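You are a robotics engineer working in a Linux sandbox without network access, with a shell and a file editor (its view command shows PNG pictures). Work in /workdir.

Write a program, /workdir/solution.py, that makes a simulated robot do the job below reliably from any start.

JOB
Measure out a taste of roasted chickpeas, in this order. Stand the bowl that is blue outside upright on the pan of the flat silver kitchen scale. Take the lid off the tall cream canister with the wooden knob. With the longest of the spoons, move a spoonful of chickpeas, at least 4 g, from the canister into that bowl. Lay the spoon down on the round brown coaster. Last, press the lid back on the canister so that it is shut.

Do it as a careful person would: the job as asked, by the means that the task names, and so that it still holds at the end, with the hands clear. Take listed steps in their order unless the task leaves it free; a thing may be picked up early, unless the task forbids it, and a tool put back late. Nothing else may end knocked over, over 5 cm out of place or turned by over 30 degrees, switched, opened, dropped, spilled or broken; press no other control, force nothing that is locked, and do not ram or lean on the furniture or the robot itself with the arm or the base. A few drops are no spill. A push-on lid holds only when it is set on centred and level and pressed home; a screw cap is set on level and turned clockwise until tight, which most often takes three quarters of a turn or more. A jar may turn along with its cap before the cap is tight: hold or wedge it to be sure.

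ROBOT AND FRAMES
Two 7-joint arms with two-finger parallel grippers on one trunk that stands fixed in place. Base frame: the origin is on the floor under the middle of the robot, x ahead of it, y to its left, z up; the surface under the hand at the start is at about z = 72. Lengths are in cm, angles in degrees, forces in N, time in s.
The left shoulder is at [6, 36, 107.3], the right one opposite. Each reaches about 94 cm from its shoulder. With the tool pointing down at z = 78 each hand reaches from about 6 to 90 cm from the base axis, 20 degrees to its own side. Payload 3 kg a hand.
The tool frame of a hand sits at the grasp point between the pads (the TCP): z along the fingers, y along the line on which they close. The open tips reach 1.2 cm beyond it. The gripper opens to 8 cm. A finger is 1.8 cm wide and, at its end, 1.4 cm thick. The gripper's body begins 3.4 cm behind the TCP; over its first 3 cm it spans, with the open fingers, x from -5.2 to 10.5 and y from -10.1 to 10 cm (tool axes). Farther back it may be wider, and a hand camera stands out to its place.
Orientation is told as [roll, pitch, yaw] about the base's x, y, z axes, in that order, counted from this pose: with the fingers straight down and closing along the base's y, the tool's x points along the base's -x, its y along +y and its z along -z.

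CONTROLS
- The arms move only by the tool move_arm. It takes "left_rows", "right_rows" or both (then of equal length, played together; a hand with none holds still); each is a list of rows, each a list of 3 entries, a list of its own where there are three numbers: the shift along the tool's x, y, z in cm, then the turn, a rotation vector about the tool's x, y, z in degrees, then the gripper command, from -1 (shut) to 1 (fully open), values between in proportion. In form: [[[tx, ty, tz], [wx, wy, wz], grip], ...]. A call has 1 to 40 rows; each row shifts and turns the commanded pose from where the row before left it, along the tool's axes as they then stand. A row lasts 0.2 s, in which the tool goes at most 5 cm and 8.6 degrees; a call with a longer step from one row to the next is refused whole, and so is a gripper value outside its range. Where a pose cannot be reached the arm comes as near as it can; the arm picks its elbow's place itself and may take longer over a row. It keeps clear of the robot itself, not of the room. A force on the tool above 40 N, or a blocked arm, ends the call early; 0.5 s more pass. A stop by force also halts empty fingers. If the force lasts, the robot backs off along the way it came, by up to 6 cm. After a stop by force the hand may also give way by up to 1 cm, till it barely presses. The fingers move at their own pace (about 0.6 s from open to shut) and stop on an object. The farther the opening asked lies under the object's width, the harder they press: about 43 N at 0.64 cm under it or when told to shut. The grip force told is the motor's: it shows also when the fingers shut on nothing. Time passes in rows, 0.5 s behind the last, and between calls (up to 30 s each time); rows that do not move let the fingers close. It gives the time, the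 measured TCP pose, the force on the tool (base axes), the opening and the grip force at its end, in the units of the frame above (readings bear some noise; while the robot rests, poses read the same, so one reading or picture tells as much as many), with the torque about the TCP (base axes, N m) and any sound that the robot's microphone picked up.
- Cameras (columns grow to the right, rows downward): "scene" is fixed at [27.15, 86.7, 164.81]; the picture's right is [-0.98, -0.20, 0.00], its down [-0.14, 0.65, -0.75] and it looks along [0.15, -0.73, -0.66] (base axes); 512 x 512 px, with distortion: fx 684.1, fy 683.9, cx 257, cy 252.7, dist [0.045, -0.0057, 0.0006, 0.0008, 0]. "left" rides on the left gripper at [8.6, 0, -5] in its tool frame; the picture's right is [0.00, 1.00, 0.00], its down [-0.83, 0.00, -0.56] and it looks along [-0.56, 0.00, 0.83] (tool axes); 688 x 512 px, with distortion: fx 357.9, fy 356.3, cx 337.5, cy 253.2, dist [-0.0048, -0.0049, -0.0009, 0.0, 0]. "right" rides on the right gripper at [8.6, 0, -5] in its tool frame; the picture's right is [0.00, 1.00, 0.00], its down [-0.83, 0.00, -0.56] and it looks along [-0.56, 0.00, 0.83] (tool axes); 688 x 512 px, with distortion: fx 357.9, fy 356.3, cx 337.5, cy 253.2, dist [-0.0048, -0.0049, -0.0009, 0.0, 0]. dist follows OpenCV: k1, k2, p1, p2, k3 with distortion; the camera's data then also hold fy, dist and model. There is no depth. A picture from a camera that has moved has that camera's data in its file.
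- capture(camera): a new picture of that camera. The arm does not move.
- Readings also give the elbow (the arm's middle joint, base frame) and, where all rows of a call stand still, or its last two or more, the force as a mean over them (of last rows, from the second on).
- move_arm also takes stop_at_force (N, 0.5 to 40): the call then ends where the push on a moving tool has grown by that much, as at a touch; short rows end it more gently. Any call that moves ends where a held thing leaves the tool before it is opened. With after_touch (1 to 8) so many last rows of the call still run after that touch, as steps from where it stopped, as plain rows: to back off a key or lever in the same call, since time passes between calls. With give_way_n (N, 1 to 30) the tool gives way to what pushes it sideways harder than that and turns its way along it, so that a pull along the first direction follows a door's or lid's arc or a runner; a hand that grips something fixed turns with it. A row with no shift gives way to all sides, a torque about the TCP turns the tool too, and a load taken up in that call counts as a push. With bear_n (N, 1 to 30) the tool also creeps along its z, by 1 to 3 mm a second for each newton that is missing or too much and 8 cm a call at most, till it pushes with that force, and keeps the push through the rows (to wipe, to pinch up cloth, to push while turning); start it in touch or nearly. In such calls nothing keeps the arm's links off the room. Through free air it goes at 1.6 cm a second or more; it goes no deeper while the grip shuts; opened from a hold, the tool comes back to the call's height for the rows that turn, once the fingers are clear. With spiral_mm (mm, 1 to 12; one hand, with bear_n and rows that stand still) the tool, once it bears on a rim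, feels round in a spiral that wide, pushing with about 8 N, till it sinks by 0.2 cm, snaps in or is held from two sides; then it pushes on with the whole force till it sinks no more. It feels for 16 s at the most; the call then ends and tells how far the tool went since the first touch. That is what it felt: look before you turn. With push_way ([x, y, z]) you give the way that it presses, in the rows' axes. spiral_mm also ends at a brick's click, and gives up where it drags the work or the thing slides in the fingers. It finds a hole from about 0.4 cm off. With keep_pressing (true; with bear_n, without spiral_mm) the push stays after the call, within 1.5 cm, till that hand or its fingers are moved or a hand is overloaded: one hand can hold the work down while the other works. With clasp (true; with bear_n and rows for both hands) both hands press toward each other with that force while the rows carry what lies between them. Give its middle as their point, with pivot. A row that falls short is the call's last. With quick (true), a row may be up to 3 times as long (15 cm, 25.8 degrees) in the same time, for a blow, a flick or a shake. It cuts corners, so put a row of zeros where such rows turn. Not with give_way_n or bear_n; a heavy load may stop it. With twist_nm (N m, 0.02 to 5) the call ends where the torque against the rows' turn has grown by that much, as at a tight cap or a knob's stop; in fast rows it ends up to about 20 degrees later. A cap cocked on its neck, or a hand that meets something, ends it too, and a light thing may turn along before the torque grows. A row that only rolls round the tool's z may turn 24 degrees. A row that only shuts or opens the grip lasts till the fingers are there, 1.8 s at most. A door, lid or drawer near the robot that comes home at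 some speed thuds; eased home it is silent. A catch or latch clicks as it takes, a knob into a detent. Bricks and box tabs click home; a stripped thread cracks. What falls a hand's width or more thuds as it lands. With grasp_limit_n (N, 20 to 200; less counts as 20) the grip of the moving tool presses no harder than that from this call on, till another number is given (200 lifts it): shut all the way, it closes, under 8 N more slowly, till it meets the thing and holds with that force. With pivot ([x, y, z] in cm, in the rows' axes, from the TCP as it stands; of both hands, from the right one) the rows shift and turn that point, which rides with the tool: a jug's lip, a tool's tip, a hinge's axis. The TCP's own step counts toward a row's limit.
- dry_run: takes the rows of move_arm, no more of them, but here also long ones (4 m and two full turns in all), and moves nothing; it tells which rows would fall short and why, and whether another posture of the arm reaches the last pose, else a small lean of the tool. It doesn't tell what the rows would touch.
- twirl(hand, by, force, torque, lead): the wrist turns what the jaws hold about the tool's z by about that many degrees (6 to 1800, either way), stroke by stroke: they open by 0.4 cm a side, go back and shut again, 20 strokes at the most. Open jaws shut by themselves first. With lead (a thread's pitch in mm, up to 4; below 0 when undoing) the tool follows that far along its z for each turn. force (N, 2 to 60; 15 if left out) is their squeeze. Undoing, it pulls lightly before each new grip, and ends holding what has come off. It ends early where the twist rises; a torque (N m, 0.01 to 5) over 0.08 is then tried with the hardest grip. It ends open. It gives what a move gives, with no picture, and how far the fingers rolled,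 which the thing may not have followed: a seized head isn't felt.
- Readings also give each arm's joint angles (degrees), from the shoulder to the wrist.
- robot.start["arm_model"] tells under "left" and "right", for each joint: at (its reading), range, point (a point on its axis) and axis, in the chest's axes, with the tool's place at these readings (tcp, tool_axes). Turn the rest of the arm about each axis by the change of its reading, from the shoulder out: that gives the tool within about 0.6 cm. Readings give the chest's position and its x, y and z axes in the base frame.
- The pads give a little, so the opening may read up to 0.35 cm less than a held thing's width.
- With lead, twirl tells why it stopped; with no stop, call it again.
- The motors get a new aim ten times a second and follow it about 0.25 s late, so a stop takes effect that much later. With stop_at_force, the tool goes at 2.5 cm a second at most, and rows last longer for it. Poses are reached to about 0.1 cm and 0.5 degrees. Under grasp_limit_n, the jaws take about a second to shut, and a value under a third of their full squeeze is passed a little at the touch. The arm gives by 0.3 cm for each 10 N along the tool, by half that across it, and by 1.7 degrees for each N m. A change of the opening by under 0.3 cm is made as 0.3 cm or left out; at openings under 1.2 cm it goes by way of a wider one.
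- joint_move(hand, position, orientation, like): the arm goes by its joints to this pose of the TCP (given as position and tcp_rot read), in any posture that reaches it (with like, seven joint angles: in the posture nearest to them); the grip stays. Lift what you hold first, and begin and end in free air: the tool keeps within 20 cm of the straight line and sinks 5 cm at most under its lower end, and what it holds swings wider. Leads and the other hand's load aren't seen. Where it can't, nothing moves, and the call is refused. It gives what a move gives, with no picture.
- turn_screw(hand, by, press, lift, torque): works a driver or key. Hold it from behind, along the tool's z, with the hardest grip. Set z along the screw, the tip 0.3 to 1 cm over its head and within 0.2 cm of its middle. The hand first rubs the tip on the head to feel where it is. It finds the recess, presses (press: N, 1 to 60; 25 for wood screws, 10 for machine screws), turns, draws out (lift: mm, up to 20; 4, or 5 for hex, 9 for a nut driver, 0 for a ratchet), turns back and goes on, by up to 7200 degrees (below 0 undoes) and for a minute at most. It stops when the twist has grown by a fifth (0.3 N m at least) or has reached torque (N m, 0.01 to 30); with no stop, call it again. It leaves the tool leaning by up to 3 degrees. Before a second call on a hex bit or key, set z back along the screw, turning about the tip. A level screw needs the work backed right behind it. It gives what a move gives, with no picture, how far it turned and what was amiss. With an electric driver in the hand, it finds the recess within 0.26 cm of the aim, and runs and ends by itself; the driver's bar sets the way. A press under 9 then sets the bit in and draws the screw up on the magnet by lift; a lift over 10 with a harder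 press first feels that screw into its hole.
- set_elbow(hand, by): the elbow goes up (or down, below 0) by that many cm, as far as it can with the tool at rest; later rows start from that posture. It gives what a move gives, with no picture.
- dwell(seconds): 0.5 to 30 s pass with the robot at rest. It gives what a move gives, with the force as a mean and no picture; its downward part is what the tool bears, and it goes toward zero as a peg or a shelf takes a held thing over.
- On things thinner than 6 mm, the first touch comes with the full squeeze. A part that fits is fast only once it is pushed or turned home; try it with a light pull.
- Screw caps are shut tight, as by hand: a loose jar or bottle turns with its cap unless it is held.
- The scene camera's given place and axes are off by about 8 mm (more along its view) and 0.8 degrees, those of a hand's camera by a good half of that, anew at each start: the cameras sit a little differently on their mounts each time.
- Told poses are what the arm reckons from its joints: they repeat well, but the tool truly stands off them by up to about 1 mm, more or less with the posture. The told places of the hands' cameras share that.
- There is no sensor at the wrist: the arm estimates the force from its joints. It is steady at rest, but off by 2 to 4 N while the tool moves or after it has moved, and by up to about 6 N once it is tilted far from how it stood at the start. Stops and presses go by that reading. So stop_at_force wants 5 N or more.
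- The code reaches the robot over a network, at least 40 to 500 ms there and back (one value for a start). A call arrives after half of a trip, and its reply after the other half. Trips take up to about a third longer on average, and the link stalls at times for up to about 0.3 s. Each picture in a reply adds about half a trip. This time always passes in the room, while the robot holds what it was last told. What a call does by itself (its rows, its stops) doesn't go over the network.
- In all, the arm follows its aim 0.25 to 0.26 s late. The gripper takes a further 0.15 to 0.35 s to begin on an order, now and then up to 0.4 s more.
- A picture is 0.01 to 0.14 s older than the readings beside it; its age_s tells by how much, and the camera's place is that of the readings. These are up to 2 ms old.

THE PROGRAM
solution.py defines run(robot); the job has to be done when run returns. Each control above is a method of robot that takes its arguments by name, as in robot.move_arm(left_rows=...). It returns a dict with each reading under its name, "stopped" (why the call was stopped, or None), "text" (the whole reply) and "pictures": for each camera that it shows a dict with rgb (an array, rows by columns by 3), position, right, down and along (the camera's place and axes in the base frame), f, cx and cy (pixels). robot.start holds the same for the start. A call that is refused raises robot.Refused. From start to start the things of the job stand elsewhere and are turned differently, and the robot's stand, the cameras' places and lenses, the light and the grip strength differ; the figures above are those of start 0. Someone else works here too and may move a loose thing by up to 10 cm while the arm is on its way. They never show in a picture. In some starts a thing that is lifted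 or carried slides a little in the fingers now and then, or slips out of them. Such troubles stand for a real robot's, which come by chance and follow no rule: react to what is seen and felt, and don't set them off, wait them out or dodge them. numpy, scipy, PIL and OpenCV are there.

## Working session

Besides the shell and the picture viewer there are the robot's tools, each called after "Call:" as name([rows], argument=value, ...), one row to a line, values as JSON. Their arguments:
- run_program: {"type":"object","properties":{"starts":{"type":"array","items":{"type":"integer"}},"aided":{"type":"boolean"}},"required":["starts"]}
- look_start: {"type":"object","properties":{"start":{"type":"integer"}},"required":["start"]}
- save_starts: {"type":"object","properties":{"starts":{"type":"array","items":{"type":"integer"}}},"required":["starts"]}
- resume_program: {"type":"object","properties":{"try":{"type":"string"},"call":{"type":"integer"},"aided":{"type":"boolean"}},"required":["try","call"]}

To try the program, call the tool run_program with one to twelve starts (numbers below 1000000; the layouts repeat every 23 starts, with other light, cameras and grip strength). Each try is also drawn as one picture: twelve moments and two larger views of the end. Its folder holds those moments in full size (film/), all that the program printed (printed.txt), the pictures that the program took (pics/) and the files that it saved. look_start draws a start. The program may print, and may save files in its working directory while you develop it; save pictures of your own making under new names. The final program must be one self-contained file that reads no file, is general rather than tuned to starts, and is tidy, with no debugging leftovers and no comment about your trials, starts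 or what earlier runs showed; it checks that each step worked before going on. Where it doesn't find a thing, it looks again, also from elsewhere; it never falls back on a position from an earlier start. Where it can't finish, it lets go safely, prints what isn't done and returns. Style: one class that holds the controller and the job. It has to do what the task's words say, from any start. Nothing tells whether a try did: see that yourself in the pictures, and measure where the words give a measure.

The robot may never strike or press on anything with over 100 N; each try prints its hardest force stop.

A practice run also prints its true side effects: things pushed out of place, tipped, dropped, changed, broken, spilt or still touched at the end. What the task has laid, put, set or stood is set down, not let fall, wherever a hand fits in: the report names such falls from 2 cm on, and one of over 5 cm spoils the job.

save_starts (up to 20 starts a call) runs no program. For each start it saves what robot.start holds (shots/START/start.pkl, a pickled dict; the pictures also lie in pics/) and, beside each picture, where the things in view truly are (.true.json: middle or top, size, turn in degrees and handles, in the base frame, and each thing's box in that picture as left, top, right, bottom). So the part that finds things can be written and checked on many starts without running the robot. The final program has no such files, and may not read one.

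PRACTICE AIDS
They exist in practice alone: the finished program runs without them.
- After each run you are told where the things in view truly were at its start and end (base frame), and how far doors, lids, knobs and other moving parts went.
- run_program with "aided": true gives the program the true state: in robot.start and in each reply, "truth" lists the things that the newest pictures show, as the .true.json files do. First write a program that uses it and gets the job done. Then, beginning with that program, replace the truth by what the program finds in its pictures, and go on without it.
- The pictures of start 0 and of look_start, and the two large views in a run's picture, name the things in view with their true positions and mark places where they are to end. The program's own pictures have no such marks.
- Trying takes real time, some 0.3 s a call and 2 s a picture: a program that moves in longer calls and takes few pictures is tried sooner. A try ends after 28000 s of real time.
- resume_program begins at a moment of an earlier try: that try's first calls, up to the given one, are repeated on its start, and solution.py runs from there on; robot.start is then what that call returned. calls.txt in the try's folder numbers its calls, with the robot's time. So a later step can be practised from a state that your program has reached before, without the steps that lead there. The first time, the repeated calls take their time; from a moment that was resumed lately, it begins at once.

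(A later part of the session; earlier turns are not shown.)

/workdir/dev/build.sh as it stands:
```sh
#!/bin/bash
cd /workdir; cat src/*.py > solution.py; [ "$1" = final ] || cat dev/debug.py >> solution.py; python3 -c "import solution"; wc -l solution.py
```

```bash
cd /workdir && grep -v ' mv ' runs/031_start73/log.txt | cut -c1-190 | grep -v 'hold\|look p.. canister' | head -90
```

```text
[0 102s] STEP <lambda>
[2 105s] look p01 spoon True ['0.97/182'] moved=0.22 err=[-0.12, 0.04, 0.0] tilt=0/0 yaw=0
[5 110s] look p02 spoon True ['0.98/290'] moved=0.08 err=[-0.11, -0.04, 0.0] tilt=0/0 yaw=0
[9 116s] grasp p03 spoon True ['0.97/182', '0.96/181'] err=[-0.11, -0.04, 0.0] tilt=0/0 yaw=0 in_hand [2.44 0.03 3.58] bias [0.02 0.   0.06] [ 0.  -0.4 -0. ]
[20 138s] DROP [ 2.1 -3.7  8. ]
[25 152s] DROP [ 1.1 -2.1 17.5]
[26 154s] STEP <lambda>
[27 158s] ERROR the spoon slipped out of the fingers ['<lambda>:1512', 'take_spoon:1264', 'put_aside:1144', 'carry:1109', 'travel:392', 'go:335', 'move:331', 'play:305', 'send:1453', 'send:2
[27 158s] RECOVER 
[30 162s] look p08 spoon False ['0.00/11', '0.56/71', '0.57/24', '0.60/73'] moved=0.00 err=[-4.42, 4.18, -12.4] tilt=0/40 yaw=40
[33 169s] look p09 spoon False ['0.00/19', '0.70/28', '0.72/38', '0.72/41'] moved=0.00 err=[-4.42, 4.18, -12.4] tilt=0/40 yaw=40
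[36 181s] look p10 spoon False ['0.00/5', '0.80/24', '0.81/21', '0.85/22'] moved=0.00 err=[-4.42, 4.18, -12.4] tilt=0/40 yaw=41
[39 186s] look p11 spoon False ['0.00/4', '0.71/20', '0.71/22', '0.79/19'] moved=0.00 err=[-4.42, 4.18, -12.4] tilt=0/41 yaw=41
[39 186s] RECOVER 
[42 194s] look p12 spoon True ['0.00/5', '0.69/24', '0.71/25', '0.81/38'] moved=11.67 err=[3.91, -4.0, -12.4] tilt=0/41 yaw=-16
[45 200s] look p13 spoon True ['0.23/16', '0.68/49', '0.69/84', '0.81/48'] moved=4.51 err=[-0.4, -3.73, -0.92] tilt=43/41 yaw=5
[48 208s] UPTURNED p14 False ['0.23/16', '0.60/49', '0.69/84', '0.81/48', '0.15/35', '0.28/71', '0.32/83', '0.18/36', '0.25/61', '0.35/92', '0.16/30', '0.22/53', '0.31/78', '0.22/35', '0.21/
[50 214s] look p15 spoon True ['0.49/88', '0.80/24', '0.83/25', '0.85/22'] moved=1.01 err=[-0.05, -2.68, -0.2] tilt=31/41 yaw=-1
[53 223s] look p16 spoon True ['0.75/216'] moved=0.08 err=[-0.11, -2.64, -0.17] tilt=31/41 yaw=-0
[57 230s] grasp p17 spoon True ['0.70/128', '0.74/130'] err=[0.19, -2.54, -0.17] tilt=31/42 yaw=-0 in_hand [2.45 0.27 2.65] bias [-0.01  0.06 -0.06] [ 0.5  0.6 -0.6]
[76 257s] DROP [ 2.9 -2.8  6.9]
[77 259s] CAUSE the spoon slipped out of the fingers
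[77 259s] STEP <lambda>
[77 259s] RECOVER 
[80 262s] look p25 spoon True ['0.66/33', '0.81/48', '0.91/184', '0.92/188'] moved=1.54 err=[-0.27, 0.21, -0.31] tilt=33/35 yaw=-0
[80 262s] STEP <lambda>
[83 269s] look p26 spoon True ['0.85/118'] moved=0.13 err=[-0.17, 0.11, -0.29] tilt=33/35 yaw=-0
[89 278s] TRI p28 ['0.89/124', '0.79/112', '0.77/138'] err=[-0.01, 0.09, 0.0] tilt=35/35 yaw=-2 roll 6
[89 278s] TRI p28 ['0.89/124', '0.78/111', '0.77/138'] err=[-0.01, 0.09, 0.0] tilt=35/35 yaw=-2 roll 6
[89 278s] TRI p28 ['0.89/124', '0.77/110', '0.78/139'] err=[-0.01, 0.09, 0.01] tilt=35/35 yaw=-2 roll 6
[89 278s] TRI p28 ['0.76/112', '0.26/38', '0.30/53'] err=[0.02, 0.24, 0.72] tilt=29/35 yaw=1 roll 2
[97 302s] DROP [ 1.2 -2.1 20.7]
[114 333s] DROP [ 1.7 -1.7 17.5]
[115 336s] CAUSE the spoon slipped out of the fingers
[115 336s] STEP <lambda>
[115 336s] RECOVER 
[118 339s] look p36 spoon False ['0.00/0', '0.82/28', '0.87/30', '0.91/30'] moved=0.00 err=[-2.04, 1.98, -12.6] tilt=0/49 yaw=-1
[121 346s] look p37 spoon True ['0.00/0', '0.69/74', '0.69/75', '0.70/126'] moved=1.99 err=[-0.9, -0.07, -0.74] tilt=38/49 yaw=7
[121 346s] STEP <lambda>
[124 354s] look p38 spoon True ['0.70/94'] moved=0.41 err=[-0.72, 0.3, -0.68] tilt=38/49 yaw=5
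[130 363s] TRI p40 ['0.81/107', '0.54/69', '0.38/61'] err=[-0.27, 0.09, -0.72] tilt=45/49 yaw=3 roll -2
[130 363s] TRI p40 ['0.77/107', '0.15/21', '0.23/39'] err=[-0.28, 0.39, 0.86] tilt=45/49 yaw=4 roll -9
[130 363s] TRI p40 ['0.80/107', '0.52/67', '0.42/66'] err=[-0.25, 0.08, -0.7] tilt=46/49 yaw=4 roll -6
[130 363s] TRI p40 ['0.80/114', '0.19/28', '0.27/43'] err=[-0.42, 0.54, 1.23] tilt=42/49 yaw=6 roll -11
[149 404s] DROP [-0.1  0.6  8.2]
[150 406s] CAUSE the spoon slipped out of the fingers
[150 406s] STEP <lambda>
[150 406s] RECOVER 
[153 410s] look p47 spoon True ['0.00/14', '0.58/92', '0.59/92', '0.85/145'] moved=1.04 err=[-0.25, 0.95, -0.89] tilt=47/42 yaw=-0
[153 410s] STEP <lambda>
[156 415s] look p48 spoon True ['0.74/101'] moved=0.75 err=[-0.06, 0.04, 0.1] tilt=40/42 yaw=-0
[162 422s] TRI p50 ['0.75/102', '0.81/117', '0.80/129'] err=[-0.13, 0.11, 0.11] tilt=41/42 yaw=-2 roll 8
[162 422s] TRI p50 ['0.77/105', '0.79/114', '0.77/125'] err=[-0.12, 0.13, 0.09] tilt=41/42 yaw=-2 roll 6
[162 422s] TRI p50 ['0.76/103', '0.79/113', '0.80/130'] err=[-0.12, 0.11, 0.1] tilt=42/42 yaw=-2 roll 8
[162 422s] TRI p50 ['0.74/103', '0.28/47', '0.34/58'] err=[-0.02, -0.22, 0.82] tilt=29/42 yaw=2 roll -3
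[175 456s] DROP [ 0.2 -0.5 14.9]
[176 458s] CAUSE the spoon slipped out of the fingers
[176 458s] STEP <lambda>
[176 458s] RECOVER 
[179 461s] look p55 spoon True ['0.49/22', '0.54/62', '0.54/68', '0.88/115'] moved=0.79 err=[0.15, -0.32, -0.55] tilt=47/44 yaw=-0
[179 461s] STEP <lambda>
[182 466s] look p56 spoon True ['0.88/112'] moved=0.49 err=[-0.11, 0.13, -0.0] tilt=44/44 yaw=-0
[188 475s] TRI p58 ['0.84/110', '0.66/95', '0.69/112'] err=[-0.11, 0.09, 0.01] tilt=45/44 yaw=3 roll -12
[188 475s] TRI p58 ['0.84/110', '0.66/95', '0.68/112'] err=[-0.11, 0.09, 0.01] tilt=45/44 yaw=3 roll -12
[188 475s] TRI p58 ['0.82/106', '0.72/99', '0.66/106'] err=[-0.1, 0.1, 0.01] tilt=44/44 yaw=3 roll -10
[188 475s] TRI p58 ['0.85/109', '0.63/87', '0.67/106'] err=[-0.08, 0.1, 0.0] tilt=44/44 yaw=2 roll -7
[201 510s] DROP [-0.   0.4 13.9]
[202 512s] CAUSE the spoon slipped out of the fingers
[202 512s] STEP <lambda>
[202 512s] RECOVER 
[205 515s] look p63 spoon True ['0.33/14', '0.49/63', '0.50/58', '0.78/109'] moved=0.61 err=[0.04, 0.18, -0.27] tilt=46/43 yaw=-0
[205 515s] STEP serve
[208 520s] look p64 spoon True ['0.89/116'] moved=0.06 err=[0.03, 0.08, -0.18] tilt=43/43 yaw=-0
[214 527s] TRI p66 ['0.86/114', '0.73/109', '0.75/123'] err=[-0.05, 0.12, 0.08] tilt=43/43 yaw=-0 roll 2
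[214 527s] TRI p66 ['0.80/107', '0.75/113', '0.78/126'] err=[-0.12, 0.21, 0.1] tilt=42/43 yaw=0 roll 1
[214 527s] TRI p66 ['0.86/114', '0.75/111', '0.77/125'] err=[-0.04, 0.12, 0.08] tilt=43/43 yaw=-0 roll 2
[214 527s] TRI p66 ['0.80/107', '0.73/110', '0.79/127'] err=[-0.12, 0.21, 0.09] tilt=42/43 yaw=1 roll 1
[235 582s] look p73 bowl True ['0.86/185'] moved=0.08 err=[-0.19, 0.14, 0.0] tilt=0/0
[244 600s] look p74 scale True ['1.00/70'] moved=0.05 err=[-0.07, 0.2, 0.0] tilt=0/0
[244 600s] display p74 343.0
```

```bash
cd /workdir && tail -n 5 /tmp/s1.txt /tmp/s2.txt; pgrep -f stress.py; dev/build.sh final; awk 'length>120' solution.py; python3 - <<'EOF'
import ast,re
s=open('/workdir/solution.py').read(); t=ast.parse(s)
names=set()
for n in ast.walk(t):
    if isinstance(n,ast.FunctionDef): names.add(n.name)
for n in t.body:
    if isinstance(n,ast.Assign):
        for x in ast.walk(n.targets[0]):
            if isinstance(x,ast.Name): names.add(x.id)
for n in ast.walk(t):
    if isinstance(n,ast.Attribute) and isinstance(n.ctx,ast.Store): names.add(n.attr)
print([n for n in names if len(re.findall(r'\b'+n+r'\b',s))<2])
# unused locals
for f in ast.walk(t):
    if isinstance(f,ast.FunctionDef):
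        st={x.id for x in ast.walk(f) if isinstance(x,ast.Name) and isinstance(x.ctx,ast.Store)}|{a.arg for a in f.args.args}
        ld={x.id for x in ast.walk(f) if isinstance(x,ast.Name) and isinstance(x.ctx,ast.Load)}
        u=st-ld-{'_','self'}
        if u: print(f.name,u)
EOF
```

```text
==> /tmp/s1.txt <==
Counter({True: 46})

==> /tmp/s2.txt <==
53 7 coaster [] Done, with 9 g of chickpe ['hit-0.2:hover'] 
86 17 spoon ['drag-3.1'] Done, with 9 g of chickpe [] 
Counter({True: 46})
1418 solution.py
['__init__']
```

Call:
run_program(starts=[122,123,124,125,126,127,128,129,130,131,132,133])

```text
start 122: the program ran to its end; ended at 262 s after 170 calls; force stops 0; side effects: none; picture: runs/032_start122/film.png
truly, at the start (base frame, cm): rinsing bowl middle [42.6, 21.1, 75.4], turned -142.0 degrees; kitchen scale pan top [50.8, -21.0, 73.8], turned -90.0 degrees; chickpea canister middle [65.9, -3.6, 78.7], turned 129.0 degrees; spoon middle [42.9, 4.4, 72.9], turned -165.0 degrees; coaster middle [90.0, 14.2, 72.3], turned 20.0 degrees; mug middle [71.4, 38.2, 84.4], turned -114.0 degrees; lid middle [65.9, -3.6, 86.3], turned 129.0 degrees; kitchen scale middle [49.0, -21.0, 72.9], turned -90.0 degrees; kitchen scale tare button middle [40.4, -26.5, 73.9], slid to -0.0 (shut 0.0, open 0.2); mug middle [78.3, 37.5, 84.4], turned -128.0 degrees; saucer middle [67.5, -30.5, 72.9], turned -90.0 degrees; paper napkin middle [72.5, 49.9, 81.2], its own corners [[65.7, 56.6, 83.7], [65.4, 43.0, 83.4], [80.4, 43.1, 80.8], [80.4, 56.7, 80.8]], 100% lying open; paper napkin middle [72.5, 49.9, 81.0], its own corners [[65.7, 56.7, 83.5], [65.4, 43.1, 83.2], [80.4, 43.2, 80.7], [80.4, 56.8, 80.7]], 98% lying open; paper napkin middle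 [72.5, 49.9, 80.9], its own corners [[65.6, 56.6, 83.3], [65.4, 43.1, 83.1], [80.4, 43.1, 80.6], [80.4, 56.7, 80.6]], 100% lying open; tea cup middle [87.2, 38.1, 83.6], turned -97.0 degrees; teaspoon middle [78.0, -31.0, 72.7], turned 93.0 degrees
truly, at the end (base frame, cm): rinsing bowl middle [50.9, -21.7, 77.2], turned 174.0 degrees; kitchen scale pan top [50.8, -21.0, 73.8], turned -90.0 degrees; chickpea canister middle [66.1, -3.5, 78.7], turned 129.0 degrees; spoon middle [87.0, 13.5, 73.2], turned 14.0 degrees; coaster middle [90.1, 14.2, 72.3], turned 20.0 degrees
truly, parts that move: kitchen scale tare button slides from 0 (shut) to 2 (open) mm: -0 at the start, -0 to -0 on the way, -0 at the end
Trouble: the bowl slipped out of the fingers.
Done, with 14 g of chickpeas in the bowl.

start 123: the program ran to its end; ended at 260 s after 140 calls; force stops 0; side effects: none; picture: runs/032_start123/film.png
truly, at the start (base frame, cm): rinsing bowl middle [36.6, 26.4, 75.4], turned -49.0 degrees; kitchen scale pan top [45.8, -16.0, 73.8], turned -90.0 degrees; chickpea canister middle [59.3, 19.3, 78.7], turned 173.0 degrees; spoon middle [53.5, 5.6, 72.9], turned 30.0 degrees; coaster middle [79.3, 22.1, 72.3], turned 180.0 degrees; mug middle [66.4, 43.2, 84.4], turned -114.0 degrees; mug middle [73.3, 42.5, 84.4], turned -128.0 degrees; lid middle [59.3, 19.3, 86.3], turned 173.0 degrees; paper napkin middle [67.5, 54.9, 81.2], its own corners [[60.7, 61.6, 83.7], [60.4, 48.1, 83.4], [75.4, 48.1, 80.8], [75.4, 61.7, 80.8]], 100% lying open; paper napkin middle [67.5, 55.0, 81.0], its own corners [[60.7, 61.7, 83.5], [60.4, 48.1, 83.2], [75.4, 48.2, 80.7], [75.4, 61.8, 80.7]], 98% lying open; paper napkin middle [67.5, 54.9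, 80.9], its own corners [[60.6, 61.6, 83.3], [60.4, 48.1, 83.1], [75.4, 48.1, 80.6], [75.4, 61.7, 80.6]], 100% lying open; paper napkin middle [67.5, 55.0, 80.8], its own corners [[60.6, 61.7, 83.2], [60.4, 48.1, 82.9], [75.4, 48.2, 80.5], [75.4, 61.8, 80.5]], 97% lying open; teaspoon middle [73.0, -26.0, 72.7], turned 93.0 degrees; tea cup middle [82.2, 43.1, 83.6], turned -97.0 degrees; teaspoon middle [77.0, -26.0, 72.7], turned 86.0 degrees; saucer middle [62.5, -25.5, 72.9], turned -90.0 degrees
truly, at the end (base frame, cm): rinsing bowl middle [45.6, -17.7, 77.2], turned -22.0 degrees; kitchen scale pan top [45.8, -16.0, 73.8], turned -90.0 degrees; chickpea canister middle [59.2, 19.5, 78.7], turned 173.0 degrees; spoon middle [78.5, 19.2, 73.2], turned 75.0 degrees; coaster middle [79.3, 22.1, 72.3], turned 180.0 degrees
truly, parts that move: kitchen scale tare button slides from 0 (shut) to 2 (open) mm: -0 at the start, -0 to -0 on the way, -0 at the end
Done, with 10 g of chickpeas in the bowl.

start 124: the program ran to its end; ended at 256 s after 142 calls; force stops 0; side effects: none; picture: runs/032_start124/film.png
truly, at the start (base frame, cm): rinsing bowl middle [42.4, 15.5, 75.4], turned -62.0 degrees; kitchen scale pan top [45.8, -21.0, 73.8], turned -90.0 degrees; chickpea canister middle [66.6, -11.8, 78.7], turned 169.0 degrees; spoon middle [44.2, -2.3, 72.9], turned -13.0 degrees; coaster middle [74.8, 14.4, 72.3], turned -76.0 degrees; lid middle [66.6, -11.8, 86.3], turned 169.0 degrees; mug middle [66.4, 38.2, 84.4], turned -114.0 degrees; mug middle [73.3, 37.5, 84.4], turned -128.0 degrees; kitchen scale middle [44.0, -21.0, 72.9], turned -90.0 degrees; saucer middle [62.5, -30.5, 72.9], turned -90.0 degrees; kitchen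 scale tare button middle [35.4, -26.5, 73.9], slid to -0.0 (shut 0.0, open 0.2); paper napkin middle [67.5, 49.9, 81.2], its own corners [[60.7, 56.6, 83.7], [60.4, 43.1, 83.4], [75.4, 43.1, 80.8], [75.4, 56.7, 80.8]], 100% lying open; paper napkin middle [67.5, 50.0, 81.0], its own corners [[60.7, 56.7, 83.5], [60.4, 43.1, 83.2], [75.4, 43.2, 80.7], [75.4, 56.8, 80.7]], 98% lying open; paper napkin middle [67.5, 49.9, 80.9], its own corners [[60.6, 56.6, 83.3], [60.4, 43.1, 83.1], [75.4, 43.1, 80.6], [75.4, 56.7, 80.6]], 100% lying open; paper napkin middle [67.5, 50.0, 80.8], its own corners [[60.6, 56.7, 83.2], [60.4, 43.1, 82.9], [75.4, 43.2, 80.5], [75.4, 56.8, 80.5]], 97% lying open; tea cup middle [82.2, 38.1, 83.6], turned -97.0 degrees
truly, at the end (base frame, cm): rinsing bowl middle [45.7, -22.3, 77.2], turned 177.0 degrees; kitchen scale pan top [45.8, -21.0, 73.8], turned -90.0 degrees; chickpea canister middle [66.7, -11.9, 78.7], turned 169.0 degrees; spoon middle [71.6, 14.5, 73.2], turned 0.0 degrees; coaster middle [74.8, 14.4, 72.3], turned -76.0 degrees
truly, parts that move: kitchen scale tare button slides from 0 (shut) to 2 (open) mm: -0 at the start, -0 to -0 on the way, -0 at the end
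Done, with 11 g of chickpeas in the bowl.

start 125: the program ran to its end; ended at 251 s after 153 calls; force stops 0; side effects: none; picture: runs/032_start125/film.png
truly, at the start (base frame, cm): rinsing bowl middle [43.0, 21.8, 75.4], turned 91.0 degrees; kitchen scale pan top [45.8, -21.0, 73.8], turned -90.0 degrees; chickpea canister middle [58.6, -2.3, 78.7], turned 170.0 degrees; spoon middle [36.5, 6.0, 72.9], turned -166.0 degrees; coaster middle [84.8, 11.7, 72.3], turned -11.0 degrees; lid middle [58.6, -2.3, 86.3], turned 170.0 degrees; mug middle [66.4, 38.2, 84.4], turned -114.0 degrees; mug middle [73.3, 37.5, 84.4], turned -128.0 degrees; kitchen scale middle [44.0, -21.0, 72.9], turned -90.0 degrees; paper napkin middle [67.5, 49.9, 81.2], its own corners [[60.7, 56.6, 83.7], [60.4, 43.1, 83.4], [75.4, 43.1, 80.8], [75.4, 56.7, 80.8]], 100% lying open; paper napkin middle [67.5, 50.0, 81.0], its own corners [[60.7, 56.7, 83.5], [60.4, 43.1, 83.2], [75.4, 43.2, 80.7], [75.4, 56.8, 80.7]], 98% lying open; paper napkin middle [67.5, 49.9, 80.9], its own corners [[60.6, 56.6, 83.3], [60.4, 43.1, 83.1], [75.4, 43.1, 80.6], [75.4, 56.7, 80.6]], 100% lying open; paper napkin middle [67.5, 50.0, 80.8], its own corners [[60.6, 56.7, 83.2], [60.4, 43.1, 82.9], [75.4, 43.2, 80.5], [75.4, 56.8, 80.5]], 97% lying open; tea cup middle [82.2, 38.1, 83.6], turned -97.0 degrees; saucer middle [62.5, -30.5, 72.9], turned -90.0 degrees; serving tray middle [80.0, 45.0, 82.0], turned -90.0 degrees
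truly, at the end (base frame, cm): rinsing bowl middle [45.6, -20.7, 77.2], turned 16.0 degrees; kitchen scale pan top [45.8, -21.0, 73.8], turned -90.0 degrees; chickpea canister middle [58.8, -2.5, 78.7], turned 170.0 degrees; spoon middle [82.3, 10.2, 73.2], turned 30.0 degrees; coaster middle [84.9, 11.7, 72.3], turned -12.0 degrees
truly, parts that move: kitchen scale tare button slides from 0 (shut) to 2 (open) mm: -0 at the start, -0 to -0 on the way, -0 at the end
Trouble: the bowl slipped out of the fingers.
Done, with 11 g of chickpeas in the bowl.

start 126: the program ran to its end; ended at 354 s after 208 calls; force stops 0; side effects: none; picture: runs/032_start126/film.png
truly, at the start (base frame, cm): rinsing bowl middle [38.4, 25.9, 75.4], turned -87.0 degrees; kitchen scale pan top [45.8, -16.0, 73.8], turned -90.0 degrees; chickpea canister middle [67.7, 10.1, 78.7], turned -160.0 degrees; spoon middle [36.9, 11.2, 72.9], turned -10.0 degrees; coaster middle [84.8, 9.6, 72.3], turned -64.0 degrees; mug middle [66.4, 43.2, 84.4], turned -114.0 degrees; kitchen scale middle [44.0, -16.0, 72.9], turned -90.0 degrees; lid middle [67.7, 10.1, 86.3], turned -160.0 degrees; kitchen scale tare button middle [35.4, -21.5, 73.9], slid to -0.0 (shut 0.0, open 0.2); mug middle [73.3, 42.5, 84.4], turned -128.0 degrees; paper napkin middle [67.5, 54.9, 81.2], its own corners [[60.7, 61.6, 83.7], [60.4, 48.1, 83.4], [75.4, 48.1, 80.8], [75.4, 61.7, 80.8]], 100% lying open; paper napkin middle [67.5, 55.0, 81.0], its own corners [[60.7, 61.7, 83.5], [60.4, 48.1, 83.2], [75.4, 48.2, 80.7], [75.4, 61.8, 80.7]], 98% lying open; paper napkin middle [67.5, 54.9, 80.9], its own corners [[60.6, 61.6, 83.3], [60.4, 48.1, 83.1], [75.4, 48.1, 80.6], [75.4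, 61.7, 80.6]], 100% lying open
truly, at the end (base frame, cm): rinsing bowl middle [45.5, -16.2, 77.2], turned -60.0 degrees; kitchen scale pan top [45.8, -16.0, 73.8], turned -90.0 degrees; chickpea canister middle [67.6, 10.4, 78.7], turned -160.0 degrees; spoon middle [84.1, 12.7, 73.2], turned -75.0 degrees; coaster middle [84.8, 9.6, 72.3], turned -64.0 degrees
truly, parts that move: kitchen scale tare button slides from 0 (shut) to 2 (open) mm: -0 at the start, -0 to -0 on the way, -0 at the end
Trouble: the spoon slipped out of the fingers.
Trouble: the left hand has no room.
Trouble: the left hand has no room.
Done, with 10 g of chickpeas in the bowl.

start 127: the program ran to its end; ended at 304 s after 187 calls; force stops 0; side effects: none; picture: runs/032_start127/film.png
truly, at the start (base frame, cm): rinsing bowl middle [44.9, 22.8, 75.4], turned 14.0 degrees; kitchen scale pan top [45.8, -21.0, 73.8], turned -90.0 degrees; chickpea canister middle [65.9, -3.0, 78.7], turned -17.0 degrees; spoon middle [41.8, 5.2, 72.9], turned 7.0 degrees; coaster middle [83.2, 4.0, 72.3], turned 122.0 degrees; lid middle [65.9, -3.0, 86.3], turned -17.0 degrees; mug middle [66.4, 38.2, 84.4], turned -114.0 degrees; mug middle [73.3, 37.5, 84.4], turned -128.0 degrees; paper napkin middle [67.5, 49.9, 81.2], its own corners [[60.7, 56.6, 83.7], [60.4, 43.0, 83.4], [75.4, 43.1, 80.8], [75.4, 56.7, 80.8]], 100% lying open; paper napkin middle [67.5, 49.9, 81.0], its own corners [[60.7, 56.7, 83.5], [60.4, 43.1, 83.2], [75.4, 43.2, 80.7], [75.4, 56.8, 80.7]], 98% lying open; paper napkin middle [67.5, 49.9, 80.9], its own corners [[60.6, 56.6, 83.3], [60.4, 43.1, 83.1], [75.4, 43.1, 80.6], [75.4, 56.7, 80.6]], 100% lying open; paper napkin middle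 [67.5, 49.9, 80.8], its own corners [[60.6, 56.7, 83.2], [60.4, 43.1, 82.9], [75.4, 43.2, 80.5], [75.4, 56.8, 80.5]], 97% lying open; saucer middle [62.5, -30.5, 72.9], turned -90.0 degrees; teaspoon middle [73.0, -31.0, 72.7], turned 93.0 degrees; teaspoon middle [77.0, -31.0, 72.7], turned 86.0 degrees; sugar bowl lid middle [90.0, -27.5, 79.6], turned -90.0 degrees
truly, at the end (base frame, cm): rinsing bowl middle [45.8, -20.9, 77.2], turned -114.0 degrees; kitchen scale pan top [45.8, -21.0, 73.8], turned -90.0 degrees; chickpea canister middle [65.9, -3.2, 78.7], turned -17.0 degrees; spoon middle [81.8, 6.7, 73.2], turned -60.0 degrees; coaster middle [83.2, 4.0, 72.3], turned 122.0 degrees
truly, parts that move: kitchen scale tare button slides from 0 (shut) to 2 (open) mm: -0 at the start, -0 to -0 on the way, -0 at the end
Trouble: the bowl slipped out of the fingers.
Trouble: the bowl slipped out of the fingers.
Trouble: the bowl slipped out of the fingers.
Done, with 8 g of chickpeas in the bowl.

start 128: the program ran to its end; ended at 233 s after 139 calls; force stops 0; side effects: none; picture: runs/032_start128/film.png
truly, at the start (base frame, cm): rinsing bowl middle [41.5, 9.8, 75.4], turned -85.0 degrees; kitchen scale pan top [50.8, -26.0, 73.8], turned -90.0 degrees; chickpea canister middle [73.6, -4.2, 78.7], turned 124.0 degrees; spoon middle [50.2, -9.2, 72.9], turned -25.0 degrees; coaster middle [74.2, 11.4, 72.3], turned 119.0 degrees; kitchen scale middle [49.0, -26.0, 72.9], turned -90.0 degrees; mug middle [71.4, 33.2, 84.4], turned -114.0 degrees; lid middle [73.6, -4.2, 86.3], turned 124.0 degrees; saucer middle [67.5, -35.5, 72.9], turned -90.0 degrees; kitchen scale tare button middle [40.4, -31.5, 73.9], slid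 to -0.0 (shut 0.0, open 0.2); mug middle [78.3, 32.5, 84.4], turned -128.0 degrees; teaspoon middle [78.0, -36.0, 72.7], turned 93.0 degrees; teaspoon middle [82.0, -36.0, 72.7], turned 86.0 degrees; paper napkin middle [72.5, 44.9, 81.2], its own corners [[65.7, 51.6, 83.7], [65.4, 38.0, 83.4], [80.4, 38.1, 80.8], [80.4, 51.7, 80.8]], 100% lying open; paper napkin middle [72.5, 44.9, 81.0], its own corners [[65.7, 51.7, 83.5], [65.4, 38.1, 83.2], [80.4, 38.2, 80.7], [80.4, 51.8, 80.7]], 98% lying open; paper napkin middle [72.5, 44.9, 80.9], its own corners [[65.6, 51.6, 83.3], [65.4, 38.1, 83.1], [80.4, 38.1, 80.6], [80.4, 51.7, 80.6]], 100% lying open
truly, at the end (base frame, cm): rinsing bowl middle [50.9, -27.4, 77.2], turned -28.0 degrees; kitchen scale pan top [50.8, -26.0, 73.8], turned -90.0 degrees; chickpea canister middle [73.9, -4.5, 78.7], turned 124.0 degrees; spoon middle [71.5, 11.4, 73.2], turned 0.0 degrees; coaster middle [74.2, 11.4, 72.3], turned 119.0 degrees
truly, parts that move: kitchen scale tare button slides from 0 (shut) to 2 (open) mm: -0 at the start, -0 to -0 on the way, -0 at the end
Trouble: the bowl slipped out of the fingers.
Done, with 13 g of chickpeas in the bowl.

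start 129: the program ran to its end; ended at 297 s after 154 calls; force stops 0; side effects: none; picture: runs/032_start129/film.png
truly, at the start (base frame, cm): rinsing bowl middle [38.1, 16.4, 75.4], turned -168.0 degrees; kitchen scale pan top [40.8, -21.0, 73.8], turned -90.0 degrees; chickpea canister middle [58.0, -12.5, 78.7], turned 171.0 degrees; spoon middle [35.0, -3.9, 72.9], turned 165.0 degrees; coaster middle [78.3, 6.1, 72.3], turned 158.0 degrees; mug middle [61.4, 38.2, 84.4], turned -114.0 degrees; mug middle [68.3, 37.5, 84.4], turned -128.0 degrees; lid middle [58.0, -12.5, 86.3], turned 171.0 degrees; tea cup middle [77.2, 38.1, 83.6], turned -97.0 degrees; paper napkin middle [62.5, 49.9, 81.2], its own corners [[55.7, 56.6, 83.7], [55.4, 43.1, 83.4], [70.4, 43.1, 80.8], [70.4, 56.7, 80.8]], 100% lying open; paper napkin middle [62.5, 49.9, 81.0], its own corners [[55.7, 56.7, 83.5], [55.4, 43.1, 83.2], [70.4, 43.2, 80.7], [70.4, 56.8, 80.7]], 98% lying open; paper napkin middle [62.5, 49.9, 80.9], its own corners [[55.6, 56.6, 83.3], [55.4, 43.1, 83.1], [70.4, 43.1, 80.6], [70.4, 56.7, 80.6]], 100% lying open; paper napkin middle [62.5, 49.9, 80.8], its own corners [[55.6, 56.7, 83.2], [55.4, 43.1, 82.9], [70.4, 43.2, 80.5], [70.4, 56.8, 80.5]], 97% lying open; saucer middle [57.5, -30.5, 72.9], turned -90.0 degrees; serving tray middle [75.0, 45.0, 82.0], turned -90.0 degrees; teaspoon middle [68.0, -31.0, 72.7], turned 93.0 degrees
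truly, at the end (base frame, cm): rinsing bowl middle [40.8, -22.3, 77.2], turned 101.0 degrees; kitchen scale pan top [40.8, -21.0, 73.8], turned -90.0 degrees; chickpea canister middle [58.2, -12.5, 78.7], turned 171.0 degrees; spoon middle [75.0, 7.1, 73.2], turned -15.0 degrees; coaster middle [78.3, 6.1, 72.3], turned 158.0 degrees; mug middle [61.4, 38.2, 84.4], turned -114.0 degrees
truly, parts that move: kitchen scale tare button slides from 0 (shut) to 2 (open) mm: -0 at the start, -0 to -0 on the way, -0 at the end
Done, with 8 g of chickpeas in the bowl.

start 130: the program ran to its end; ended at 226 s after 135 calls; force stops 0; side effects: none; picture: runs/032_start130/film.png
truly, at the start (base frame, cm): rinsing bowl middle [43.3, 18.5, 75.4], turned -148.0 degrees; kitchen scale pan top [50.8, -21.0, 73.8], turned -90.0 degrees; chickpea canister middle [69.6, -7.9, 78.7], turned -62.0 degrees; spoon middle [40.2, 0.8, 72.9], turned -5.0 degrees; coaster middle [65.9, 14.6, 72.3], turned -7.0 degrees; lid middle [69.6, -7.9, 86.3], turned -62.0 degrees; mug middle [71.4, 38.2, 84.4], turned -114.0 degrees; mug middle [78.3, 37.5, 84.4], turned -128.0 degrees; saucer middle [67.5, -30.5, 72.9], turned -90.0 degrees; kitchen scale middle [49.0, -21.0, 72.9], turned -90.0 degrees; teaspoon middle [78.0, -31.0, 72.7], turned 93.0 degrees; kitchen scale tare button middle [40.4, -26.5, 73.9], slid to -0.0 (shut 0.0, open 0.2); paper napkin middle [72.5, 49.9, 81.2], its own corners [[65.7, 56.6, 83.7], [65.4, 43.0, 83.4], [80.4, 43.1, 80.8], [80.4, 56.7, 80.8]], 100% lying open; paper napkin middle [72.5, 49.9, 81.0], its own corners [[65.7, 56.7, 83.5], [65.4, 43.1, 83.2], [80.4, 43.2, 80.7], [80.4, 56.8, 80.7]], 98% lying open; teaspoon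 middle [82.0, -31.0, 72.7], turned 86.0 degrees; paper napkin middle [72.5, 49.9, 80.9], its own corners [[65.6, 56.6, 83.3], [65.4, 43.1, 83.1], [80.4, 43.1, 80.6], [80.4, 56.7, 80.6]], 100% lying open
truly, at the end (base frame, cm): rinsing bowl middle [50.8, -20.9, 77.2], turned 135.0 degrees; kitchen scale pan top [50.8, -21.0, 73.8], turned -90.0 degrees; chickpea canister middle [69.8, -8.1, 78.7], turned -62.0 degrees; spoon middle [62.8, 15.3, 73.2], turned -15.0 degrees; coaster middle [65.9, 14.6, 72.3], turned -7.0 degrees
truly, parts that move: kitchen scale tare button slides from 0 (shut) to 2 (open) mm: -0 at the start, -0 to -0 on the way, -0 at the end
Done, with 7 g of chickpeas in the bowl.

start 131: the program ran to its end; ended at 215 s after 135 calls; force stops 0; side effects: none; picture: runs/032_start131/film.png
truly, at the start (base frame, cm): rinsing bowl middle [37.3, 21.0, 75.4], turned -106.0 degrees; kitchen scale pan top [45.8, -21.0, 73.8], turned -90.0 degrees; chickpea canister middle [59.5, -3.4, 78.7], turned -153.0 degrees; spoon middle [43.1, 1.3, 72.9], turned 54.0 degrees; coaster middle [85.0, 1.8, 72.3], turned 62.0 degrees; lid middle [59.5, -3.4, 86.3], turned -153.0 degrees; mug middle [66.4, 38.2, 84.4], turned -114.0 degrees; saucer middle [62.5, -30.5, 72.9], turned -90.0 degrees; teaspoon middle [73.0, -31.0, 72.7], turned 93.0 degrees; mug middle [73.3, 37.5, 84.4], turned -128.0 degrees; teaspoon middle [77.0, -31.0, 72.7], turned 86.0 degrees; sugar bowl lid middle [90.0, -27.5, 79.6], turned -90.0 degrees; kitchen scale middle [44.0, -21.0, 72.9], turned -90.0 degrees; milk jug middle [83.0, -40.0, 77.0], turned 60.0 degrees; sugar bowl middle [90.0, -27.5, 75.2], turned -90.0 degrees; saucer middle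 [62.5, -47.0, 72.9], turned -90.0 degrees
truly, at the end (base frame, cm): rinsing bowl middle [45.9, -22.3, 77.2], turned 151.0 degrees; kitchen scale pan top [45.8, -21.0, 73.8], turned -90.0 degrees; chickpea canister middle [59.7, -3.8, 78.7], turned -153.0 degrees; spoon middle [81.7, 1.8, 73.2], turned 0.0 degrees; coaster middle [85.0, 1.8, 72.3], turned 62.0 degrees
truly, parts that move: kitchen scale tare button slides from 0 (shut) to 2 (open) mm: -0 at the start, -0 to -0 on the way, -0 at the end
Done, with 11 g of chickpeas in the bowl.

start 132: the program ran to its end; ended at 263 s after 135 calls; force stops 0; side effects: none; picture: runs/032_start132/film.png
truly, at the start (base frame, cm): rinsing bowl middle [46.8, 12.9, 75.4], turned -48.0 degrees; kitchen scale pan top [50.8, -26.0, 73.8], turned -90.0 degrees; chickpea canister middle [73.8, -5.7, 78.7], turned 97.0 degrees; spoon middle [48.4, -3.8, 72.9], turned -167.0 degrees; coaster middle [70.6, 8.0, 72.3], turned 103.0 degrees; mug middle [71.4, 33.2, 84.4], turned -114.0 degrees; mug middle [78.3, 32.5, 84.4], turned -128.0 degrees; paper napkin middle [72.5, 44.9, 81.2], its own corners [[65.7, 51.6, 83.7], [65.4, 38.0, 83.4], [80.4, 38.1, 80.8], [80.4, 51.7, 80.8]], 100% lying open; paper napkin middle [72.5, 44.9, 81.0], its own corners [[65.7, 51.7, 83.5], [65.4, 38.1, 83.2], [80.4, 38.2, 80.7], [80.4, 51.8, 80.7]], 98% lying open; paper napkin middle [72.5, 44.9, 80.9], its own corners [[65.6, 51.6, 83.3], [65.4, 38.1, 83.1], [80.4, 38.1, 80.6], [80.4, 51.7, 80.6]], 100% lying open; paper napkin middle [72.5, 44.9, 80.8], its own corners [[65.6, 51.7, 83.2], [65.4, 38.1, 82.9], [80.4, 38.2, 80.5], [80.4, 51.8, 80.5]], 97% lying open; tea cup middle [87.2, 33.1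, 83.6], turned -97.0 degrees; serving tray middle [85.0, 40.0, 82.0], turned -90.0 degrees; saucer middle [67.5, -35.5, 72.9], turned -90.0 degrees; kitchen scale middle [49.0, -26.0, 72.9], turned -90.0 degrees; low stool middle [87.2, 40.5, 76.0], turned -97.0 degrees
truly, at the end (base frame, cm): rinsing bowl middle [50.9, -26.4, 77.2], turned 11.0 degrees; kitchen scale pan top [50.8, -26.0, 73.8], turned -90.0 degrees; chickpea canister middle [73.7, -5.7, 78.7], turned 97.0 degrees; spoon middle [67.7, 8.9, 73.2], turned -16.0 degrees; coaster middle [70.6, 8.0, 72.3], turned 103.0 degrees
truly, parts that move: kitchen scale tare button slides from 0 (shut) to 2 (open) mm: -0 at the start, -0 to -0 on the way, -0 at the end
Done, with 11 g of chickpeas in the bowl.

start 133: the program ran to its end; ended at 314 s after 165 calls; force stops 0; side effects: none; picture: runs/032_start133/film.png
truly, at the start (base frame, cm): rinsing bowl middle [39.2, 11.1, 75.4], turned -63.0 degrees; kitchen scale pan top [50.8, -26.0, 73.8], turned -90.0 degrees; chickpea canister middle [62.8, -1.3, 78.7], turned -179.0 degrees; spoon middle [42.4, -5.8, 72.9], turned -157.0 degrees; coaster middle [77.9, -6.4, 72.3], turned 165.0 degrees; lid middle [62.8, -1.3, 86.3], turned -179.0 degrees; mug middle [71.4, 33.2, 84.4], turned -114.0 degrees; mug middle [78.3, 32.5, 84.4], turned -128.0 degrees; tea cup middle [87.2, 33.1, 83.6], turned -97.0 degrees; paper napkin middle [72.5, 44.9, 81.2], its own corners [[65.7, 51.6, 83.7], [65.4, 38.1, 83.4], [80.4, 38.1, 80.8], [80.4, 51.7, 80.8]], 100% lying open; paper napkin middle [72.5, 45.0, 81.0], its own corners [[65.7, 51.7, 83.5], [65.4, 38.1, 83.2], [80.4, 38.2, 80.7], [80.4, 51.8, 80.7]], 98% lying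 open; paper napkin middle [72.5, 44.9, 80.9], its own corners [[65.6, 51.6, 83.3], [65.4, 38.1, 83.1], [80.4, 38.1, 80.6], [80.4, 51.7, 80.6]], 100% lying open; paper napkin middle [72.5, 45.0, 80.8], its own corners [[65.6, 51.7, 83.2], [65.4, 38.1, 82.9], [80.4, 38.2, 80.5], [80.4, 51.8, 80.5]], 97% lying open; saucer middle [67.5, -35.5, 72.9], turned -90.0 degrees; kitchen scale middle [49.0, -26.0, 72.9], turned -90.0 degrees; serving tray middle [85.0, 40.0, 82.0], turned -90.0 degrees
truly, at the end (base frame, cm): rinsing bowl middle [50.9, -26.0, 77.2], turned -73.0 degrees; kitchen scale pan top [50.8, -26.0, 73.8], turned -90.0 degrees; chickpea canister middle [63.1, -1.5, 78.7], turned -179.0 degrees; spoon middle [76.9, -9.8, 73.2], turned 76.0 degrees; coaster middle [77.9, -6.4, 72.3], turned 165.0 degrees
truly, parts that move: kitchen scale tare button slides from 0 (shut) to 2 (open) mm: -0 at the start, -0 to -0 on the way, -0 at the end
Trouble: the bowl slipped out of the fingers.
Done, with 11 g of chickpeas in the bowl.
```

```bash
cd /workdir && cp solution.py /tmp/final_032.py && rm -rf /tmp/src_032 && cp -r src /tmp/src_032 && cat dev/ends.py && cd dev && python3 ends.py 032 0 4 m0.png && python3 ends.py 032 4 8 m1.png && python3 ends.py 032 8 12 m2.png; ls ../runs/032_start126 ../runs/032_start126/pics | head -80
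```

```text
import sys,glob,cv2,numpy as np
ims=[]
for d in sorted(glob.glob(f'/workdir/runs/{sys.argv[1]}_start*'))[int(sys.argv[2]):int(sys.argv[3])]:
    sc=cv2.imread(sorted(glob.glob(d+'/film/*.png'))[-1])[170:420,20:400]; P=sorted(glob.glob(d+'/pics/*.png'))
    row=[cv2.resize(sc,(456,300),interpolation=cv2.INTER_CUBIC)]
    row.append(cv2.resize(cv2.imread(P[-1]),(403,300),interpolation=cv2.INTER_AREA))
    f=cv2.imread(d+'/film.png')[600:,690:1230]; row.append(cv2.resize(f,(405,300),interpolation=cv2.INTER_AREA))
    im=np.hstack(row); cv2.putText(im,d.split('_')[-1],(5,15),0,0.6,(0,255,255),2); ims.append(im)
cv2.imwrite(sys.argv[4],np.vstack(ims))
../runs/032_start126:
calls.txt
film
film.png
pics
printed.txt
solution.py

../runs/032_start126/pics:
000_left.json
000_left.png
000_right.json
000_right.png
000_scene.json
000_scene.png
002_left.json
002_left.png
003_right.json
003_right.png
005_left.json
005_left.png
006_right.json
006_right.png
009_left.json
009_left.png
010_right.json
010_right.png
014_left.json
014_left.png
018_left.json
018_left.png
022_left.json
022_left.png
025_left.json
025_left.png
049_left.json
049_left.png
050_left.json
050_left.png
056_left.json
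056_left.png
060_left.json
060_left.png
062_left.json
062_left.png
066_left.json
066_left.png
070_left.json
070_left.png
072_left.json
072_left.png
075_left.json
075_left.png
080_left.json
080_left.png
083_left.json
083_left.png
086_left.json
086_left.png
089_left.json
089_left.png
094_left.json
094_left.png
096_left.json
096_left.png
100_left.json
100_left.png
101_left.json
101_left.png
109_left.json
109_left.png
115_left.json
115_left.png
116_left.json
116_left.png
125_left.json
125_left.png
128_left.json
128_left.png
132_left.json
```

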